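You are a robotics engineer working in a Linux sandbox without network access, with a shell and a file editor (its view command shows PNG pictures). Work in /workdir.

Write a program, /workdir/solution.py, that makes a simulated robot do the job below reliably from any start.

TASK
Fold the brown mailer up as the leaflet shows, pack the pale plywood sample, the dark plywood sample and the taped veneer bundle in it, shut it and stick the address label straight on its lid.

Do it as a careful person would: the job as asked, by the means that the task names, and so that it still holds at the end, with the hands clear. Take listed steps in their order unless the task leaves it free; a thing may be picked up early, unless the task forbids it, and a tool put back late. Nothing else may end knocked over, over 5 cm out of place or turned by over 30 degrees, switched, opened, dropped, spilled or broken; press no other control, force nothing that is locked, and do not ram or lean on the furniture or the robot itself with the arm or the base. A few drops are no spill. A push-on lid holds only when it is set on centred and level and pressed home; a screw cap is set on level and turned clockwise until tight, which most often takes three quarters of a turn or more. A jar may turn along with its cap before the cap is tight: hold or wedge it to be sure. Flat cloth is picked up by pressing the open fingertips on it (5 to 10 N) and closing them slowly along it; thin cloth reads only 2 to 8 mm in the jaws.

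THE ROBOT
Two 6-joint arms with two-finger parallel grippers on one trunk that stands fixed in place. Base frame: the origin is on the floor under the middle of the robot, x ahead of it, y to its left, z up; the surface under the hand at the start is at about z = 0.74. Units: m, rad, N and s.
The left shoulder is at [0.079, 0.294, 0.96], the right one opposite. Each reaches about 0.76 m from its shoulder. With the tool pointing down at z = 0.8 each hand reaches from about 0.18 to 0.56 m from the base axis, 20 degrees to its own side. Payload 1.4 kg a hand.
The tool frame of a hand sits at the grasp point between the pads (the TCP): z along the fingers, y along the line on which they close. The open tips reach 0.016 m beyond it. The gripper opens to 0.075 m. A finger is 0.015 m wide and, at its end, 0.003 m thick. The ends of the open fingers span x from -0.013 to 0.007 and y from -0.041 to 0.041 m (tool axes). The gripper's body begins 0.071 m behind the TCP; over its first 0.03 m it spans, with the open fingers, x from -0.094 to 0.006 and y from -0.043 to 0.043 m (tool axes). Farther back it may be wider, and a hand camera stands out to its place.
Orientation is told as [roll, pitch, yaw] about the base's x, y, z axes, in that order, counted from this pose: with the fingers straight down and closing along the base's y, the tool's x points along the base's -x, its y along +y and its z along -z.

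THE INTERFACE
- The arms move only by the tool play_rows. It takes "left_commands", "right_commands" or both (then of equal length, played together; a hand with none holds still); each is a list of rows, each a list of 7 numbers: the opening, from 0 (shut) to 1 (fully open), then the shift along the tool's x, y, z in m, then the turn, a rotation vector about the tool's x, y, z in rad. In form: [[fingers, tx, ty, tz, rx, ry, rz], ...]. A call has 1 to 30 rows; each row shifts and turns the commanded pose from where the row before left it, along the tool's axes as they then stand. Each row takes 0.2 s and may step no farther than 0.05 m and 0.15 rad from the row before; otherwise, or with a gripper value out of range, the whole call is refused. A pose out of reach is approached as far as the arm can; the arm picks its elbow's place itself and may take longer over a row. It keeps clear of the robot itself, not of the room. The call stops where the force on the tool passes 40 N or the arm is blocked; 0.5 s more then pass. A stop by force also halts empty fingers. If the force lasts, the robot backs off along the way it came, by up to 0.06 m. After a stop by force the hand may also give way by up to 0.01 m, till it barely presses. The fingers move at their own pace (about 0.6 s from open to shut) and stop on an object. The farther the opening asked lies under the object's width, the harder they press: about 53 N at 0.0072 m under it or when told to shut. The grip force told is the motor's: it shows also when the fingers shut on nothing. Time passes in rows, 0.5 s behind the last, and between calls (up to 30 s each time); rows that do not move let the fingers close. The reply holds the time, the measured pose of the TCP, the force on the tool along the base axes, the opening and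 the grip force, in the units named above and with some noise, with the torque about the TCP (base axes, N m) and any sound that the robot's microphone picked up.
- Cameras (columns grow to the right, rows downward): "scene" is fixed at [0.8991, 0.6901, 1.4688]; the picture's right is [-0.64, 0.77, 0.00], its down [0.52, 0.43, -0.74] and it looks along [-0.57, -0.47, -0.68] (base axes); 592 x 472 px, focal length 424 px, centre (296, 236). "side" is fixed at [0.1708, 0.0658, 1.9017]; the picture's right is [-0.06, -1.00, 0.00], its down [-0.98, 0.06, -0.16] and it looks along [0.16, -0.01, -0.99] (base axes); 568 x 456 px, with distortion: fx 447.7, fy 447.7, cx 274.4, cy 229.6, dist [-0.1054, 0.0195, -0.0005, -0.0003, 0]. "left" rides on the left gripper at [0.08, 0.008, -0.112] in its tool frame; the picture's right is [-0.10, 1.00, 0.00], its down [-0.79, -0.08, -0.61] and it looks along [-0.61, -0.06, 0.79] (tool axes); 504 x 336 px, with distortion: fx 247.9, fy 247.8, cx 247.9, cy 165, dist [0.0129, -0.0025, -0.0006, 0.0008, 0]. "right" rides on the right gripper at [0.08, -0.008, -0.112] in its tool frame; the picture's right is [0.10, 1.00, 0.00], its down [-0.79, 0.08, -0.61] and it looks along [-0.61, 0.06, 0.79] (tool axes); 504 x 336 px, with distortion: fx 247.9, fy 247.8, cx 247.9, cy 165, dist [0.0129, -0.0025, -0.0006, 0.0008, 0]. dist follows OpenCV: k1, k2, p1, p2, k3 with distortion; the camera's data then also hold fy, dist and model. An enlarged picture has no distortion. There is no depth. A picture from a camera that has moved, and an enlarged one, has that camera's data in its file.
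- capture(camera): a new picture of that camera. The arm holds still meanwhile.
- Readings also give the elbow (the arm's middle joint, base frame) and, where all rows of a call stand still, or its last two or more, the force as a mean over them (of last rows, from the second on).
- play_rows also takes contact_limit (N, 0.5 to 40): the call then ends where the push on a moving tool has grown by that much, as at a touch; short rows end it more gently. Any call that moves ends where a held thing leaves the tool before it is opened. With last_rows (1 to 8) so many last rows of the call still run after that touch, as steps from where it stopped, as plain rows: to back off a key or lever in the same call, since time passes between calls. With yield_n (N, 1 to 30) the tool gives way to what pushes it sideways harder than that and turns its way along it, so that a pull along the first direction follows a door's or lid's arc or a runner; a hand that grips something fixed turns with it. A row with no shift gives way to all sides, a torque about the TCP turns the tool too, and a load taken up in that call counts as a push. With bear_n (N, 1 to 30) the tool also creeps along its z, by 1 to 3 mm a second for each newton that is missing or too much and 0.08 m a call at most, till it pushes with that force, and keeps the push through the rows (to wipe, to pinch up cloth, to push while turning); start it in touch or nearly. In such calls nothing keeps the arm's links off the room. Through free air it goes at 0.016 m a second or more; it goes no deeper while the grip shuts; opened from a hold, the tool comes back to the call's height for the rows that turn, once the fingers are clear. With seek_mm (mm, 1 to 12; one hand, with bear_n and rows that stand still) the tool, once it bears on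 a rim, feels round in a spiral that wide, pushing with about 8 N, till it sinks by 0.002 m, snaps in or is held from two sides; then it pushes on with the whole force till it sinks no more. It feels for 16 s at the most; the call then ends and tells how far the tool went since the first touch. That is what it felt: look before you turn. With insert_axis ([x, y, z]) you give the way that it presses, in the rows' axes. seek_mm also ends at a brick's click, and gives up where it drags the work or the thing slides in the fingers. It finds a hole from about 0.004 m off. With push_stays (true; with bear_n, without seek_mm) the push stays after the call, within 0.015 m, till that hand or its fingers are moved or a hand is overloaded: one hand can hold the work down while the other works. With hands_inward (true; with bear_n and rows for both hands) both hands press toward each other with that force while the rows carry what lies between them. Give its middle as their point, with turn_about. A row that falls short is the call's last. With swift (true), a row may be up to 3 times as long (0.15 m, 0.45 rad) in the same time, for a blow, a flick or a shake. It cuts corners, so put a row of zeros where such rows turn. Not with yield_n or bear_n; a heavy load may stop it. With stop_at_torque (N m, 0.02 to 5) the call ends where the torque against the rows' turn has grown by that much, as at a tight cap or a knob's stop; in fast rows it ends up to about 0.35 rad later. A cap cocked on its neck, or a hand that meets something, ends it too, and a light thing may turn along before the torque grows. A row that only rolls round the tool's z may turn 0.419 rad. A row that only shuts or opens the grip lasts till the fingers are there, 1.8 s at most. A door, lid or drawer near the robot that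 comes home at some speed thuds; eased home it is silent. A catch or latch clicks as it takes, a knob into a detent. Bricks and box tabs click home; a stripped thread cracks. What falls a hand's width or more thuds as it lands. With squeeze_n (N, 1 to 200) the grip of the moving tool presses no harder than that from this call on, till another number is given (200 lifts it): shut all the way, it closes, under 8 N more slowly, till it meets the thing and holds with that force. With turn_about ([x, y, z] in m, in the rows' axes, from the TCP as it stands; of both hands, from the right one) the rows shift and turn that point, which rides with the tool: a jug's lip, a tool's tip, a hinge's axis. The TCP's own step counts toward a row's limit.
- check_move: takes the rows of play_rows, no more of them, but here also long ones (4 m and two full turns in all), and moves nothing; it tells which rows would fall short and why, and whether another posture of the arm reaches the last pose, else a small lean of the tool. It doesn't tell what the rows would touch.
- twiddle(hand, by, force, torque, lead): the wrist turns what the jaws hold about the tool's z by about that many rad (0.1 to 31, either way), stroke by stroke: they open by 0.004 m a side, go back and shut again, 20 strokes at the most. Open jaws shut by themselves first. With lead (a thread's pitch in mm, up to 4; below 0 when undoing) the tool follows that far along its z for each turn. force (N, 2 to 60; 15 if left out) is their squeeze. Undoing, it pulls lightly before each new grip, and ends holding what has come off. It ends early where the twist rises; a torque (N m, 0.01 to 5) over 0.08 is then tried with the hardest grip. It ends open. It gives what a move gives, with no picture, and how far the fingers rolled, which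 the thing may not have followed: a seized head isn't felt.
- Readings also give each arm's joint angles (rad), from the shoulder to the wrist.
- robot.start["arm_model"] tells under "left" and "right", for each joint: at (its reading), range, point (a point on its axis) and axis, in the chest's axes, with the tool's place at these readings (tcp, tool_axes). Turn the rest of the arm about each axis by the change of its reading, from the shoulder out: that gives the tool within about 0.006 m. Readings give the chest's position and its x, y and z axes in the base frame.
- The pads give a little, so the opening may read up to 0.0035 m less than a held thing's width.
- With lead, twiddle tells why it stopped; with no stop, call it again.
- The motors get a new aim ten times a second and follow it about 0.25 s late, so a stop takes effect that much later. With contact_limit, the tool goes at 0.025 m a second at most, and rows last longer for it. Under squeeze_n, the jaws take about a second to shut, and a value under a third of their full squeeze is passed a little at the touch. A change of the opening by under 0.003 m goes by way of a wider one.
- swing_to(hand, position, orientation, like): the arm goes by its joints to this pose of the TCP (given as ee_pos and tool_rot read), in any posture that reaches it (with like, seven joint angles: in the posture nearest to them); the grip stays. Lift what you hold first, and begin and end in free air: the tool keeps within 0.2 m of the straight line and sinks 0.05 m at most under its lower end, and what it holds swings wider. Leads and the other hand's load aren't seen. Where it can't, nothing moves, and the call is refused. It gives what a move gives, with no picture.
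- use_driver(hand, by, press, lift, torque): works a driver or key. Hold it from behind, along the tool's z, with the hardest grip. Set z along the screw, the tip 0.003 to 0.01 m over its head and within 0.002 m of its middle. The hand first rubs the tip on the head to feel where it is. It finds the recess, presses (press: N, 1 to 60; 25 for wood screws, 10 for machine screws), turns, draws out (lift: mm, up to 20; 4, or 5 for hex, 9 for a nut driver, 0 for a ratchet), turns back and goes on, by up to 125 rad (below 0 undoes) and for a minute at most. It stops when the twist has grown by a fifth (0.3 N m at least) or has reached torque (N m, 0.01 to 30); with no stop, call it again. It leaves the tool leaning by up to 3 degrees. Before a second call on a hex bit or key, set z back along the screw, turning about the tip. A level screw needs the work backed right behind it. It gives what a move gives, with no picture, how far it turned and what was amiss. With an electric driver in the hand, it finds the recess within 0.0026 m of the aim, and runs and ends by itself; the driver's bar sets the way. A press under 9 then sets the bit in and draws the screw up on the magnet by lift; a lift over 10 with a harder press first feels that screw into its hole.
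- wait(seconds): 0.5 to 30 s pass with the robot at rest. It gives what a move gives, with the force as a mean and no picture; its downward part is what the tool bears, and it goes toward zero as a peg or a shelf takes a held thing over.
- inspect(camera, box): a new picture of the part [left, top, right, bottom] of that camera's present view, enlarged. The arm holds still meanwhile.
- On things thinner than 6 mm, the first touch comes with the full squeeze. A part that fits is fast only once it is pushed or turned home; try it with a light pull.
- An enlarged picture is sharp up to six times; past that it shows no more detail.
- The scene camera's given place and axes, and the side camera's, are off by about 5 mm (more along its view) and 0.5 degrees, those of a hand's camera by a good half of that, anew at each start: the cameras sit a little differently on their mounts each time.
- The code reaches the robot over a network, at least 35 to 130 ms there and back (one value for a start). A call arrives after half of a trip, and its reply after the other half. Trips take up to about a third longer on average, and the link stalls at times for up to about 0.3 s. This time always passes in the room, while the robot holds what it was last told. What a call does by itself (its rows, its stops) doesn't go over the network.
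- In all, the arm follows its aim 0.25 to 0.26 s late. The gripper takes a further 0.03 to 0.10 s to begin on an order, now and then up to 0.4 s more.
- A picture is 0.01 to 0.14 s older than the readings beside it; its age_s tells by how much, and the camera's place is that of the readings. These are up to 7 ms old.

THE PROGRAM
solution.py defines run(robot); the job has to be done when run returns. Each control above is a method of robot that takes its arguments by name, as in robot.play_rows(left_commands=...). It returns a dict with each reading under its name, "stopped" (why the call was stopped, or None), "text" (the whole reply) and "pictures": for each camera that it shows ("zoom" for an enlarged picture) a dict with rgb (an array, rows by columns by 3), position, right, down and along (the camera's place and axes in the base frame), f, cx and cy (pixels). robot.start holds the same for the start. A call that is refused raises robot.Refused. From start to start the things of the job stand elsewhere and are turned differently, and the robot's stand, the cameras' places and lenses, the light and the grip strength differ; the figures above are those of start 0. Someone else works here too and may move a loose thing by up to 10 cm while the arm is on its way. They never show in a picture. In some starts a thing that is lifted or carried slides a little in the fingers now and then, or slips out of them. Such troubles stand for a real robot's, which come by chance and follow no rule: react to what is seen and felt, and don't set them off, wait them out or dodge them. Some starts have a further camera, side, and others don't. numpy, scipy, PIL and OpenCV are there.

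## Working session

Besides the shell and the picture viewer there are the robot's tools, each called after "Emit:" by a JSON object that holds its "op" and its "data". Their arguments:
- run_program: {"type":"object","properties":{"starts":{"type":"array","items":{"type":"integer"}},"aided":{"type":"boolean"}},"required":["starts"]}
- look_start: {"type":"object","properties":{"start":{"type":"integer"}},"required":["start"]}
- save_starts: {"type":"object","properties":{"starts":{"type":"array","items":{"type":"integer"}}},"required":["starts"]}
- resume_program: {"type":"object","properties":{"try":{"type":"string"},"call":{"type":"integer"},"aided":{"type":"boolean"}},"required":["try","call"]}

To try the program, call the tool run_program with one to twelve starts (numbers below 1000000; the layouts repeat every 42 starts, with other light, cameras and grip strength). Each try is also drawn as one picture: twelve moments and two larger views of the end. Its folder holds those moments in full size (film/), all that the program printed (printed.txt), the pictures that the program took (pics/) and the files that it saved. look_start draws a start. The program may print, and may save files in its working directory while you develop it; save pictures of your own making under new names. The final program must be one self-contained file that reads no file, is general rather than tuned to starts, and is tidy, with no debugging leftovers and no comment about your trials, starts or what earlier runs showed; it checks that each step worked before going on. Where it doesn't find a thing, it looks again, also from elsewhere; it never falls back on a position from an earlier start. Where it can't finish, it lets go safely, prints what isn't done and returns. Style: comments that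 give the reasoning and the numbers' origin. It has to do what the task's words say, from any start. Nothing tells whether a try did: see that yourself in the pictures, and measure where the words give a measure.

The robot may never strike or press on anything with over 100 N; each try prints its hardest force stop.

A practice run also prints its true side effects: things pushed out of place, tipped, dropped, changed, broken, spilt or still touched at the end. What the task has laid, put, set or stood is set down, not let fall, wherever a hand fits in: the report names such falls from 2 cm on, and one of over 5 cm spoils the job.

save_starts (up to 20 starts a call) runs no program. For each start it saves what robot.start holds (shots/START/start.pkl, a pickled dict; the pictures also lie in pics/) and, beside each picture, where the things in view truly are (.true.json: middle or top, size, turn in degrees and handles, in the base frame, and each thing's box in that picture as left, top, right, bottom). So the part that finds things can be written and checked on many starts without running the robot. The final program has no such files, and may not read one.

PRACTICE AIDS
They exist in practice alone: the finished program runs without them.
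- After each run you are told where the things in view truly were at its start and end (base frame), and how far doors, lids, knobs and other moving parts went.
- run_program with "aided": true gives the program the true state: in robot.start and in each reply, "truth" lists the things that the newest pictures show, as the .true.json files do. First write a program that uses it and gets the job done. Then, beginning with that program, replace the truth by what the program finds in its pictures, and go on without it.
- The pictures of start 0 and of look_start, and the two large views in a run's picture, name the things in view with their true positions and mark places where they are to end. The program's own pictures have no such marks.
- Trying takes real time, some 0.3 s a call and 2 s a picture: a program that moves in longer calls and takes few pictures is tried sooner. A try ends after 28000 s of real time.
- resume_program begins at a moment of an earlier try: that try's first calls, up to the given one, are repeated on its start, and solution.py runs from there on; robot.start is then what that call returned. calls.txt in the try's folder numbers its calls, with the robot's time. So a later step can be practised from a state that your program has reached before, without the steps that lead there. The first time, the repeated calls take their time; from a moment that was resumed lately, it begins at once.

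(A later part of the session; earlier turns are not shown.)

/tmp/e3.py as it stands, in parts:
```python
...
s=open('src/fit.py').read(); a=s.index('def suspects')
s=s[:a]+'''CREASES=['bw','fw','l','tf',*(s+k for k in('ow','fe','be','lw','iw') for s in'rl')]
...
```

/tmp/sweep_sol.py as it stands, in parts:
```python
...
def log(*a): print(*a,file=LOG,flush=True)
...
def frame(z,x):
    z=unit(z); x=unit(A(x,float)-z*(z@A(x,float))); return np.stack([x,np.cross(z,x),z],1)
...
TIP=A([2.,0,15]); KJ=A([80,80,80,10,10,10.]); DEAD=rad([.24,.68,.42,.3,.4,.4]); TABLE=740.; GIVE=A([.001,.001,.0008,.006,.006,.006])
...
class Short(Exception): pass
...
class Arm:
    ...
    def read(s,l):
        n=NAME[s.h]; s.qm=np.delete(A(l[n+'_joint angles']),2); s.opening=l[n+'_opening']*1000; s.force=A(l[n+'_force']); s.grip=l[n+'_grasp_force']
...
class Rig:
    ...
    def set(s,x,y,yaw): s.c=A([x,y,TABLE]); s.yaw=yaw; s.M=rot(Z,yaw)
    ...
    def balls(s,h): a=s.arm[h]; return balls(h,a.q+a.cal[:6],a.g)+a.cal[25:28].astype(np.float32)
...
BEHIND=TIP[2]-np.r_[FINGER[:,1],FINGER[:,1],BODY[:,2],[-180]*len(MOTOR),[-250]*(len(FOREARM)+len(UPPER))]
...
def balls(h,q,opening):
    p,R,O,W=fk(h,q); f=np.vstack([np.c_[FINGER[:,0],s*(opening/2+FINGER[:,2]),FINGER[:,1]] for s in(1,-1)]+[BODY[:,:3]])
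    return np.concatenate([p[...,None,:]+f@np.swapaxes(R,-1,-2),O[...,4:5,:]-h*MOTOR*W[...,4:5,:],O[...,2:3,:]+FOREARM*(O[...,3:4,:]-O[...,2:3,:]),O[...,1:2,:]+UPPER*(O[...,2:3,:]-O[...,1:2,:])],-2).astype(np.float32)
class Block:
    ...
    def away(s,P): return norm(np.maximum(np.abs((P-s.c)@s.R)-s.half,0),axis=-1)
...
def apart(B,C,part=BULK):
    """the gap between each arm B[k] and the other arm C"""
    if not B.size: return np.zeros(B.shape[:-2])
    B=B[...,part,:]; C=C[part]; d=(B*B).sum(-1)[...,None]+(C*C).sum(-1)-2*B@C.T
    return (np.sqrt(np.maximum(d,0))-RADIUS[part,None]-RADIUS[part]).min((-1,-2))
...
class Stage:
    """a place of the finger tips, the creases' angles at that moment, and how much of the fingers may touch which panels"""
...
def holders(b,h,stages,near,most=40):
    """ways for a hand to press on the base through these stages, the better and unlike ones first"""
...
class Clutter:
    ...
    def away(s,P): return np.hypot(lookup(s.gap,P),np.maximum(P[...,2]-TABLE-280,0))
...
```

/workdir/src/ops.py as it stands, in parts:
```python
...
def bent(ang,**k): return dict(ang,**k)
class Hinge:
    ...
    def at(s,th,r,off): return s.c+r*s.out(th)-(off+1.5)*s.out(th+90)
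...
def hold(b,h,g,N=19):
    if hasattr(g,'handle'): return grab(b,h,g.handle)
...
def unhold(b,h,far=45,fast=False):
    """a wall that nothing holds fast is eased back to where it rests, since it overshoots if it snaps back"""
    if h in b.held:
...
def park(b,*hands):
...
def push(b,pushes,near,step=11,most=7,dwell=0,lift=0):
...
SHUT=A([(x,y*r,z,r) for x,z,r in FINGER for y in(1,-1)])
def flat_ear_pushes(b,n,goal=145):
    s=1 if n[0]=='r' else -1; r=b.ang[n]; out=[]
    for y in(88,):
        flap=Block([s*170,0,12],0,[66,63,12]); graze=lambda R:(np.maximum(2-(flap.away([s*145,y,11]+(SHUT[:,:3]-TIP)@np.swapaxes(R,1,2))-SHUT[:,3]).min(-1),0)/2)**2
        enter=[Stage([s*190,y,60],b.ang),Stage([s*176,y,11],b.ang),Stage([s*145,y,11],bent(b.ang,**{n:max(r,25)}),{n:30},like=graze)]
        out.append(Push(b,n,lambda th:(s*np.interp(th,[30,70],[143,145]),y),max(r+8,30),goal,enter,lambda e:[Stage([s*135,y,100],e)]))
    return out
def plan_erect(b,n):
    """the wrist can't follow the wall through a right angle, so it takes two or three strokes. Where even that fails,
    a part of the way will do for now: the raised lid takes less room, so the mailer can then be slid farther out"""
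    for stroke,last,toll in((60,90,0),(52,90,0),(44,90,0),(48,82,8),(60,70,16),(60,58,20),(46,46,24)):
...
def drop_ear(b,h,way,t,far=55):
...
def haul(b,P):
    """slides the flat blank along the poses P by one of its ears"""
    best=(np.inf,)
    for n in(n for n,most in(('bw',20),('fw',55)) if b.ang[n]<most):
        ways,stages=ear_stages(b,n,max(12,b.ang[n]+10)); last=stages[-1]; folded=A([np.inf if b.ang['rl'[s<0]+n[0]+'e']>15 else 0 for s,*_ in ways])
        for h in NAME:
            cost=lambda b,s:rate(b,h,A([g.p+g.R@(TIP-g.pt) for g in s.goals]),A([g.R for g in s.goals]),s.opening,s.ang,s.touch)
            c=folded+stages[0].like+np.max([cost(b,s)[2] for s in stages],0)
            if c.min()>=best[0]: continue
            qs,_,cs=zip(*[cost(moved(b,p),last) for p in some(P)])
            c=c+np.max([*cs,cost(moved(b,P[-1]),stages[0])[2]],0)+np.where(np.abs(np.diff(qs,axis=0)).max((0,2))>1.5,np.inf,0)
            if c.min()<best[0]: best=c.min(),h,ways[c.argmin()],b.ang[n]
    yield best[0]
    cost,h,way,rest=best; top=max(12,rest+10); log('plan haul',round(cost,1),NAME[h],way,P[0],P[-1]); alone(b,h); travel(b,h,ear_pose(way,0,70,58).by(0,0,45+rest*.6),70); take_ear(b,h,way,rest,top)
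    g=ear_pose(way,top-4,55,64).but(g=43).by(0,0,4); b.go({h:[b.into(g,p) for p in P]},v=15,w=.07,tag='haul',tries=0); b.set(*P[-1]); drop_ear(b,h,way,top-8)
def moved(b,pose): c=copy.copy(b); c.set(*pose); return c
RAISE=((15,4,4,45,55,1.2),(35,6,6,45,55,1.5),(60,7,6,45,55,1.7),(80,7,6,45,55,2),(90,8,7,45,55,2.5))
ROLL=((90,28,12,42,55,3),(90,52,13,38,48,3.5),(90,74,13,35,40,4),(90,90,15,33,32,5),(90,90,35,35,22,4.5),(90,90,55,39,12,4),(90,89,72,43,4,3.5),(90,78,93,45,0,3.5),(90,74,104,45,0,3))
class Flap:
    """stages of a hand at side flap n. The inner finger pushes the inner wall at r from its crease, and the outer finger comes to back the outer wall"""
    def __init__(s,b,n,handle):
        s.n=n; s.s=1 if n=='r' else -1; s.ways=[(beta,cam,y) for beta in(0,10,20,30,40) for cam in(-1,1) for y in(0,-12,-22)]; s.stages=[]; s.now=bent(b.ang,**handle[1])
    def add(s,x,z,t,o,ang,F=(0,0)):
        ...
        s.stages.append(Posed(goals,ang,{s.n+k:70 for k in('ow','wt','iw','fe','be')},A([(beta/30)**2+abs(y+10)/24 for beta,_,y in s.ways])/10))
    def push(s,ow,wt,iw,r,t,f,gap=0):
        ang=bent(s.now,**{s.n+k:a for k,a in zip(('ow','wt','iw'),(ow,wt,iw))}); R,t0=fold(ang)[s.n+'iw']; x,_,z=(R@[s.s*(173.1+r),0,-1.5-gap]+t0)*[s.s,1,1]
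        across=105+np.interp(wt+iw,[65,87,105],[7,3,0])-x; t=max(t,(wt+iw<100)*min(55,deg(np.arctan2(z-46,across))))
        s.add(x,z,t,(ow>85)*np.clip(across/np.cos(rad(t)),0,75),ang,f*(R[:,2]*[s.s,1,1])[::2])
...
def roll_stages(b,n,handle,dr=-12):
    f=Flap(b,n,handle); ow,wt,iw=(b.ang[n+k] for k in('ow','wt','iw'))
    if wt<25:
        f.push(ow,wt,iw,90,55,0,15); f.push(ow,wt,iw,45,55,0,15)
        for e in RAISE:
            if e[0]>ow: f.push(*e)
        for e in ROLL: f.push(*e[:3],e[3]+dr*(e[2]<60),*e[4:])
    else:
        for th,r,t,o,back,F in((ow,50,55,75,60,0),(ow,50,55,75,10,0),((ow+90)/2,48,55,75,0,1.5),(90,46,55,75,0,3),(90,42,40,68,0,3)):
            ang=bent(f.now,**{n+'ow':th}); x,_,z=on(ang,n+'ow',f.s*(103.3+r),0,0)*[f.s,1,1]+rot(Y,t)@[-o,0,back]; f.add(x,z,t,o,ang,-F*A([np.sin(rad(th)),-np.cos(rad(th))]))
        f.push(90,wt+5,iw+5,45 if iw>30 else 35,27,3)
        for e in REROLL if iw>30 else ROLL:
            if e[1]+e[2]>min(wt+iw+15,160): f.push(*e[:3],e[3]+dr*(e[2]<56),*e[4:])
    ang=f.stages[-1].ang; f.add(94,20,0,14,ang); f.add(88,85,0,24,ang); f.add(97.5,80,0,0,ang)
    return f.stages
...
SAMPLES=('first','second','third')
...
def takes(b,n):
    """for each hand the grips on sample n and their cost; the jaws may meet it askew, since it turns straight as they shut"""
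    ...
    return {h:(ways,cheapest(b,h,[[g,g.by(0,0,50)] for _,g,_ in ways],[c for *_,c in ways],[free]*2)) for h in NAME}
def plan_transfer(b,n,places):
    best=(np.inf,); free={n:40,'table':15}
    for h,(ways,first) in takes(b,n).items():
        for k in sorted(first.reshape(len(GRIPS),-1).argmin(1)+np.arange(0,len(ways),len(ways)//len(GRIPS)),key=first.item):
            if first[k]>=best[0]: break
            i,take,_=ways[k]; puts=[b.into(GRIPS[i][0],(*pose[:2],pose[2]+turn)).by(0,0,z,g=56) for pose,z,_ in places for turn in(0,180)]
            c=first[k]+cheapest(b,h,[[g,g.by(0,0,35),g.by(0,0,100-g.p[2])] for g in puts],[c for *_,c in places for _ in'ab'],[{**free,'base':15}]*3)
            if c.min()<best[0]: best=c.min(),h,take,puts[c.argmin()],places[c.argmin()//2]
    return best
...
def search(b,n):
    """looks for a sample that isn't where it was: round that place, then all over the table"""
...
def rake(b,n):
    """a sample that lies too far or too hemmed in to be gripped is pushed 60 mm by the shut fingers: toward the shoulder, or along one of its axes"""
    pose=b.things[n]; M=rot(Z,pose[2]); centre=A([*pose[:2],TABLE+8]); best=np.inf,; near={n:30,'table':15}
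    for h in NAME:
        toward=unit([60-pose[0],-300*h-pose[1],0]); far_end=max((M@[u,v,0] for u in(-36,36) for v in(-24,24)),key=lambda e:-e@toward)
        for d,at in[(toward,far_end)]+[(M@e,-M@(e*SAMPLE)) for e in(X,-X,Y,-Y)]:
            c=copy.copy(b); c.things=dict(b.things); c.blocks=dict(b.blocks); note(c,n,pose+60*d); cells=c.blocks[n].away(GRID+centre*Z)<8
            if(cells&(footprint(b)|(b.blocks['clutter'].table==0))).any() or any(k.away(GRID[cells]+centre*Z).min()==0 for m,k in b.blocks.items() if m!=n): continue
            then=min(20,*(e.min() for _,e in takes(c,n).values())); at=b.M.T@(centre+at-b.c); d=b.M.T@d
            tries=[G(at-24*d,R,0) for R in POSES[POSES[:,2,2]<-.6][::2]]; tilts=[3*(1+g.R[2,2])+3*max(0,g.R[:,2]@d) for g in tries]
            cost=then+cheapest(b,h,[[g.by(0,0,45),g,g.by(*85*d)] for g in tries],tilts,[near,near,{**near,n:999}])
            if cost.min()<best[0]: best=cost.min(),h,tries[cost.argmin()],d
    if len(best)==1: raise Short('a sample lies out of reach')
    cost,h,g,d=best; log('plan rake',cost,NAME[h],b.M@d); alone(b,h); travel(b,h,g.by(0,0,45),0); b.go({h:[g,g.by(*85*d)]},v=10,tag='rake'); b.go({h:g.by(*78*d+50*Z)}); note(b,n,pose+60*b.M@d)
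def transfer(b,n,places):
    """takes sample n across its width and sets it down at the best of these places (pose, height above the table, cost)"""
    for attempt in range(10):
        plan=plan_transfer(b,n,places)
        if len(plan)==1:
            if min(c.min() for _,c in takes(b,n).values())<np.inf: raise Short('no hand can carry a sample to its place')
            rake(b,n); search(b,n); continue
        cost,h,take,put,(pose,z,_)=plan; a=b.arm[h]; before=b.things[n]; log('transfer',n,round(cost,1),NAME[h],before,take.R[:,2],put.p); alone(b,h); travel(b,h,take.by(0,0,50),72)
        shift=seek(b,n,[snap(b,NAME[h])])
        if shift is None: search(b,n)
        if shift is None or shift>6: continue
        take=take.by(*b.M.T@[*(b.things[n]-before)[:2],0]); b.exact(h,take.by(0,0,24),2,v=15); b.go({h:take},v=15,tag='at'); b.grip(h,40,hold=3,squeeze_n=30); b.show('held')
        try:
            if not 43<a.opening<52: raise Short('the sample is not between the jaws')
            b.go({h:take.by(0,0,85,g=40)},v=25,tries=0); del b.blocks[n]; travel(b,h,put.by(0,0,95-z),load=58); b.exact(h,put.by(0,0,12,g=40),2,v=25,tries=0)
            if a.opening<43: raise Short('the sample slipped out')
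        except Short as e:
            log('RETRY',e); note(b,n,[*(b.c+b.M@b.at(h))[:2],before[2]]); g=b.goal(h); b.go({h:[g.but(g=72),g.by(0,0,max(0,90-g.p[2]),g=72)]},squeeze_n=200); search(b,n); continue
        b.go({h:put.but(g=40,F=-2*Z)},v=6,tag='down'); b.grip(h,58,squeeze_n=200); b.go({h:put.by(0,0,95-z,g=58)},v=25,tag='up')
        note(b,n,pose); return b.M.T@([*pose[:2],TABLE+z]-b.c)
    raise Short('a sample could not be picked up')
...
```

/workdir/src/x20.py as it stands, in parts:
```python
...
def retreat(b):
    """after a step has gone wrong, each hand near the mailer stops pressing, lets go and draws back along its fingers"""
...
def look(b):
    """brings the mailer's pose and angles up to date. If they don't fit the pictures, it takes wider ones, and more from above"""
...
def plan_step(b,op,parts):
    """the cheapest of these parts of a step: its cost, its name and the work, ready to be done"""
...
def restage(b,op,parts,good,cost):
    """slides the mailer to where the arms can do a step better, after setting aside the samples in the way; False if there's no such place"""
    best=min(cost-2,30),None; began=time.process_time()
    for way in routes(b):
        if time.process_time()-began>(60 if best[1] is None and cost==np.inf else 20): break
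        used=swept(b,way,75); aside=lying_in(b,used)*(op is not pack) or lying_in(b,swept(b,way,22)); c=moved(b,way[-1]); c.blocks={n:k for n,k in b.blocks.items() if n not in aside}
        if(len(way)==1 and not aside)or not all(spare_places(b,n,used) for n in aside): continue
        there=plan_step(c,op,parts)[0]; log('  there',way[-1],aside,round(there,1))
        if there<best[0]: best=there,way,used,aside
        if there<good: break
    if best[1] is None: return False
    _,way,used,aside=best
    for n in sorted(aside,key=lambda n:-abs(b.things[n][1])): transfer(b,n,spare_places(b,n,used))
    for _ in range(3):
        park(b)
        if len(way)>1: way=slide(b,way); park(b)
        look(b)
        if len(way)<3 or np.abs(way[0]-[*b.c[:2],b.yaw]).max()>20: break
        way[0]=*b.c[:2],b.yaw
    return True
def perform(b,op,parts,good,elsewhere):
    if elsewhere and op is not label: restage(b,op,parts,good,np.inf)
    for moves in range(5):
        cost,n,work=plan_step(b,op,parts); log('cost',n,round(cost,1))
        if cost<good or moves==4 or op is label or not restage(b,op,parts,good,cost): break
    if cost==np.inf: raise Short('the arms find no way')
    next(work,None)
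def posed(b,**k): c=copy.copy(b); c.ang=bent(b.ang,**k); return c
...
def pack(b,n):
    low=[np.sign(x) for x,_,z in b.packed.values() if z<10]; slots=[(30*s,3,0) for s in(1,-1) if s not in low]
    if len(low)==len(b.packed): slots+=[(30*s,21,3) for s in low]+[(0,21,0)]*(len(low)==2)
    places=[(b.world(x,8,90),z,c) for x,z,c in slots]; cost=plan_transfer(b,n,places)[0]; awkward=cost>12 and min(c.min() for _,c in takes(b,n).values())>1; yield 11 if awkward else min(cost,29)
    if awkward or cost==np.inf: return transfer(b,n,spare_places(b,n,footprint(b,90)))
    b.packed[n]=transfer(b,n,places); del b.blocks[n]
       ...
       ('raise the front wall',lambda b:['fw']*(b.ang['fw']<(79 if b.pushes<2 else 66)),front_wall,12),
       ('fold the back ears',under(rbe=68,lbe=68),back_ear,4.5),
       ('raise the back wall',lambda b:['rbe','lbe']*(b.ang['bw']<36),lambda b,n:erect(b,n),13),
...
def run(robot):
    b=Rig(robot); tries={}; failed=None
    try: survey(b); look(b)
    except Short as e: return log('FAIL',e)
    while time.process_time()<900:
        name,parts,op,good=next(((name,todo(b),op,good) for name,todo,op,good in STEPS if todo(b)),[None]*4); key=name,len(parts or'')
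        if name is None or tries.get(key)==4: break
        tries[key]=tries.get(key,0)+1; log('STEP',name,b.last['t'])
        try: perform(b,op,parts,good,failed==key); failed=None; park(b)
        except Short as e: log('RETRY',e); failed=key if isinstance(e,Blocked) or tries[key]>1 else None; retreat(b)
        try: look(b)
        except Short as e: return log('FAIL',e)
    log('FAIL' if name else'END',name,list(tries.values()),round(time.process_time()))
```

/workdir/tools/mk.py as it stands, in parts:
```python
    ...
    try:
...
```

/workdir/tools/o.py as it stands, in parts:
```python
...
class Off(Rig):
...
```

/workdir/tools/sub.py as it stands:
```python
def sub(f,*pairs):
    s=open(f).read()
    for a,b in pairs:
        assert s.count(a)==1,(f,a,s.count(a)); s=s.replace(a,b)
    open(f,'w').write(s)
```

View /workdir/runs/071_start323/film.png

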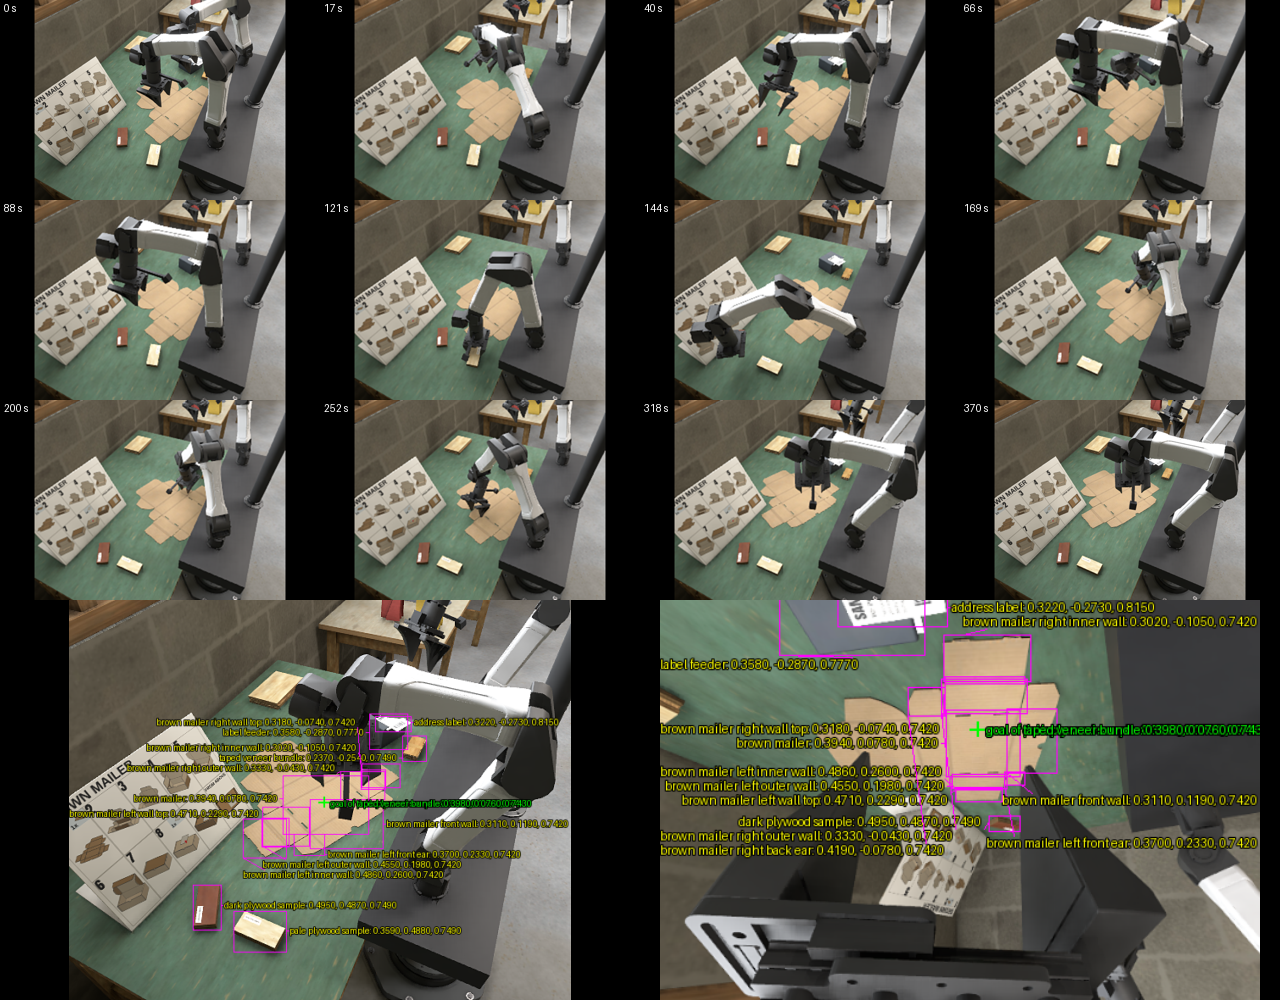

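```bash
cd /workdir; grep -B3 -A4 "force on" runs/071_start328/log.txt | cut -c1-200; cp src/ops.py src/ops_v12.py; cp src/x20.py src/x21.py; python3 - <<'E'
exec(open('tools/sub.py').read())
sub('src/ops.py',
("""tag='haul',tries=0); b.set(*P[-1]); drop_ear(b,h,way,top-8)
""","""tag='haul',tries=0); b.set(*P[-1])
    pins=[e for _,e,B in holders(b,-h,[Stage(b.at(h),b.ang)],lambda P,o:abs(o-56)/20) if apart(B,b.balls(h),BEHIND>15)>75]; log('pins',len(pins))
    try:
        if pins: hold(b,-h,pins[0],8)
    except Blocked: pins=[]
    drop_ear(b,h,way,top-8)
    if pins: unhold(b,-h)
"""),
("""        flap=Block([s*170,0,12],0,[66,63,12]); graze=lambda R:(np.maximum(2-(flap.away([s*145,y,11]+(SHUT[:,:3]-TIP)@np.swapaxes(R,1,2))-SHUT[:,3]).min(-1),0)/2)**2
        enter=[Stage([s*190,y,60],b.ang),Stage([s*176,y,11],b.ang),Stage([s*145,y,11],bent(b.ang,**{n:max(r,25)}),{n:30},like=graze)]
""","""        flap=Block([s*170,0,12],0,[66,63,12])
        def graze(R):
            B=(SHUT[:,:3]-TIP)@np.swapaxes(R,1,2); gap=(flap.away(B+[s*145,y,11])-SHUT[:,3]).min(-1)
            depth=9*np.where((B[...,2]>4)&(B[...,2]<30),(s*B[...,0]-SHUT[:,3])/np.maximum(B[...,2],4),9).min(-1)
            return (np.maximum(2-gap,0)/2)**2+(np.maximum(6-depth,0)/2.5)**2
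        enter=[Stage([s*190,y,60],b.ang),Stage([s*176,y,13],b.ang),Stage([s*142,y,13],bent(b.ang,**{n:max(r,25)}),{n:30},like=graze)]
"""),
("""    def push(s,ow,wt,iw,r,t,f,gap=0):
""","""    def push(s,ow,wt,iw,r,t,f,gap=0):
        if s.now[s.n+'ow']<38: wt=max(wt,s.now[s.n+'wt']+3)
"""),
("    if wt<25:\n","    if wt<25 or ow<38:\n"),
("""    if len(best)==1: raise Short('a sample lies out of reach')
    cost,h,g,d=best;""","""    yield best[0]
    cost,h,g,d=best;"""),
("""            if min(c.min() for _,c in takes(b,n).values())<np.inf: raise Short('no hand can carry a sample to its place')
            rake(b,n); search(b,n); continue
""","""            if grip_cost(b,n)<np.inf: raise Short('no hand can carry a sample to its place')
            work=rake(b,n)
            if next(work)==np.inf: raise Short('a sample lies out of reach')
            next(work,None); search(b,n); continue
"""),
("def plan_transfer(b,n,places):","def grip_cost(b,n): return min(c.min() for _,c in takes(b,n).values())\ndef plan_transfer(b,n,places):"),
("then=min(20,*(e.min() for _,e in takes(c,n).values()))","then=min(20,grip_cost(c,n))"))
sub('src/x21.py',
("best=min(cost-2,30),None; began=time.process_time()\n","best=min(cost-2,30),None; began=time.process_time(); stuck={n for n in SAMPLES if n in b.blocks and grip_cost(b,n)==np.inf and next(rake(b,n))==np.inf}\n"),
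("if(len(way)==1 and not aside)or not all(","if(len(way)==1 and not aside)or stuck&set(aside) or not all("),
("""    if elsewhere and op is not label: restage(b,op,parts,good,np.inf)
    for moves in range(5):
        cost,n,work=plan_step(b,op,parts); log('cost',n,round(cost,1))
        if cost<good or moves==4 or op is label or not restage(b,op,parts,good,cost): break
""","""    mishaps=0
    for moves in range(6):
        cost,n,work=plan_step(b,op,parts); log('cost',n,round(cost,1)); here=np.inf if elsewhere and not moves else cost
        if here<good or moves==5 or op is label or(mishaps>1 and cost<np.inf): break
        try:
            if not restage(b,op,parts,good,here): break
        except Short as e: log('RETRY',e); mishaps+=1; retreat(b); look(b)
"""),
("awkward=cost>12 and min(c.min() for _,c in takes(b,n).values())>1","awkward=cost>12 and grip_cost(b,n)>1"),
("back_ear,4.5)","back_ear,5.5)"),
("tries.get(key)==4","tries.get(key)==6"),
("failed==key); failed=None; park(b)","failed==key or tries[key]in(3,5)); failed=None; park(b)"),
("failed=key if isinstance(e,Blocked) or tries[key]>1 else None","failed=key if isinstance(e,Blocked) else None"))
E
sed -i 's/x20.py/x21.py/' tools/r.py; python3 tools/mk.py x21; cat > /tmp/t.py <<'E'
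exec(open('/workdir/tools/r.py').read())
b=Off((430,0,-100)); 
g=flat_ear_pushes(posed(b,fw=100),'rbe')[0].stages[2].like
for z,x in(([-.9,0,-.5],[0,-1,0]),([-.8,.4,-.5],[-.3,-.9,-.2]),([-.6,.4,-.7],[-.5,-.8,0]),([-.6,.2,-.8],[.3,-.9,-.4]),([-.6,-.4,-.7],[0,.9,-.5]),([-.6,-.6,-.5],[-.4,.8,-.4]),([-.7,.2,-.7],[.1,-.9,-.4])): print(z,g(frame(z,x)[None]))
E
python3 /tmp/t.py; export OMP_NUM_THREADS=1; (FROM=071 SHOW=FAIL,RETRY,END,pins python3 tools/mock.py 323 > /tmp/a.txt 2>&1 &) ; FROM=071 SHOW=FAIL,RETRY,END,pins python3 tools/mock.py 320; cat /tmp/a.txt
```

```text
EAR 1 43.1
open 207.4 R[119 -63 12] d[-3 -1 5] F[-1 1 -1] o62 
off 208.7 R[129 -59 29] d[-4 4 6] F[0 2 -1] o62 
   !! stopped in row 1 (left hand): the force on the tool passed its limit at 40 N (the readings are from after the stop); the commanded pose is now the measured one
anchor 216.9 [0. 0. 0. 0. 0. 0.] [-0.1  0.   0.  -0.1  0.   0. ] 
anchor 217.8 [0. 0. 0. 0. 0. 0.] [ 0.1  0.  -0.1  0.3  0.1  0. ] 
shut 217.8 R[121 -92 5] d[0 -1 0] F[2 0 0] o52 box[-2 -5 2]0/0 
   q [ 37.  27. 138. -14.  71. -28.]
--
off 1423.9 R[20 -66 76] d[0 0 3] F[2 0 0] o10 
off 1429.0 R[20 -71 109] d[1 0 -1] F[0 1 -2] o40 
plan smooth 0.5346769270320635 left [ 0.1  0.2 -1. ]
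   !! stopped in row 7 (left hand): the force on the tool passed its limit at 40 N (the readings are from after the stop); the commanded pose is now the measured one
anchor 1438.3 [0. 0. 0. 0. 0. 0.] [0.  0.  0.  0.  0.1 0. ] 
anchor 1439.1 [0. 0. 0. 0. 0. 0.] [0. 0. 0. 0. 0. 0.] 
dab 1439.1 L[20 6 67] d[0 0 0] F[1 1 1] o44 
   q [-12.  11.  76.  85.  90.   0.]
[-0.9, 0, -0.5] [0.]
[-0.8, 0.4, -0.5] [0.8]
[-0.6, 0.4, -0.7] [4.6]
[-0.6, 0.2, -0.8] [7.5]
[-0.6, -0.4, -0.7] [3.5]
[-0.6, -0.6, -0.5] [3.1]
[-0.7, 0.2, -0.7] [3.8]
start 320 time 1044 cpu 103
pins 4
pins 5
END None [1, 1, 1, 1, 2, 1, 1, 1, 1, 1, 1, 1, 1, 1, 1, 1, 1, 1, 1] 103

start 323 time 1032 cpu 50
pins 0
END None [1, 1, 1, 1, 1, 1, 1, 1, 1, 1, 1, 1, 1, 1, 1, 1, 1, 1, 1] 50
```

```bash
cd /workdir; ls; wc -l src/*.py solution.py; ls runs | tail -15
```

```text
pics
runs
shots
solution.py
src
start0
tools
view
  1443 src/built_x20.py
   115 src/dev.py
   160 src/end.py
    91 src/end_v1.py
    97 src/end_v2.py
   115 src/end_v3.py
   119 src/end_v4.py
   134 src/end_v5.py
   158 src/end_v6.py
   124 src/fit.py
    31 src/geo.py
    26 src/kin.py
   205 src/lib.py
   126 src/lib_v1.py
   170 src/lib_v3.py
   404 src/ops.py
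    30 src/ops_v1.py
   376 src/ops_v10.py
   383 src/ops_v11.py
   390 src/ops_v12.py
   100 src/ops_v2.py
   108 src/ops_v3.py
   237 src/ops_v4.py
   253 src/ops_v5.py
   273 src/ops_v6.py
   299 src/ops_v7.py
   356 src/ops_v8.py
   366 src/ops_v9.py
   181 src/plan.py
   151 src/plan_v1.py
   175 src/plan_v2.py
    87 src/see.py
   123 src/vis.py
    47 src/x0.py
    41 src/x1.py
    54 src/x10.py
    51 src/x11.py
    23 src/x12.py
    60 src/x13.py
   106 src/x14.py
   113 src/x15.py
   115 src/x16.py
   136 src/x17.py
   138 src/x18.py
   137 src/x19.py
    19 src/x2.py
   144 src/x20.py
   147 src/x21.py
    21 src/x3.py
    22 src/x4.py
    21 src/x5.py
    18 src/x6.py
    47 src/x7.py
    50 src/x8.py
    52 src/x9.py
    15 src/xc.py
    12 src/xt.py
  1462 solution.py
 10457 total
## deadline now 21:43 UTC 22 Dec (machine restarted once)
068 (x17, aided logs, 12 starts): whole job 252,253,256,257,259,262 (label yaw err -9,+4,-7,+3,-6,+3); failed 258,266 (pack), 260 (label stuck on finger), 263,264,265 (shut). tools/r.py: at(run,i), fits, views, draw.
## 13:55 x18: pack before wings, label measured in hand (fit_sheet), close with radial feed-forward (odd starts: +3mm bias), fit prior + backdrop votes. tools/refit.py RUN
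070_start287
070_start288
070_start289
071_start270
071_start290
071_start291
071_start292
071_start293
071_start319
071_start320
071_start322
071_start323
071_start325
071_start327
071_start328
```

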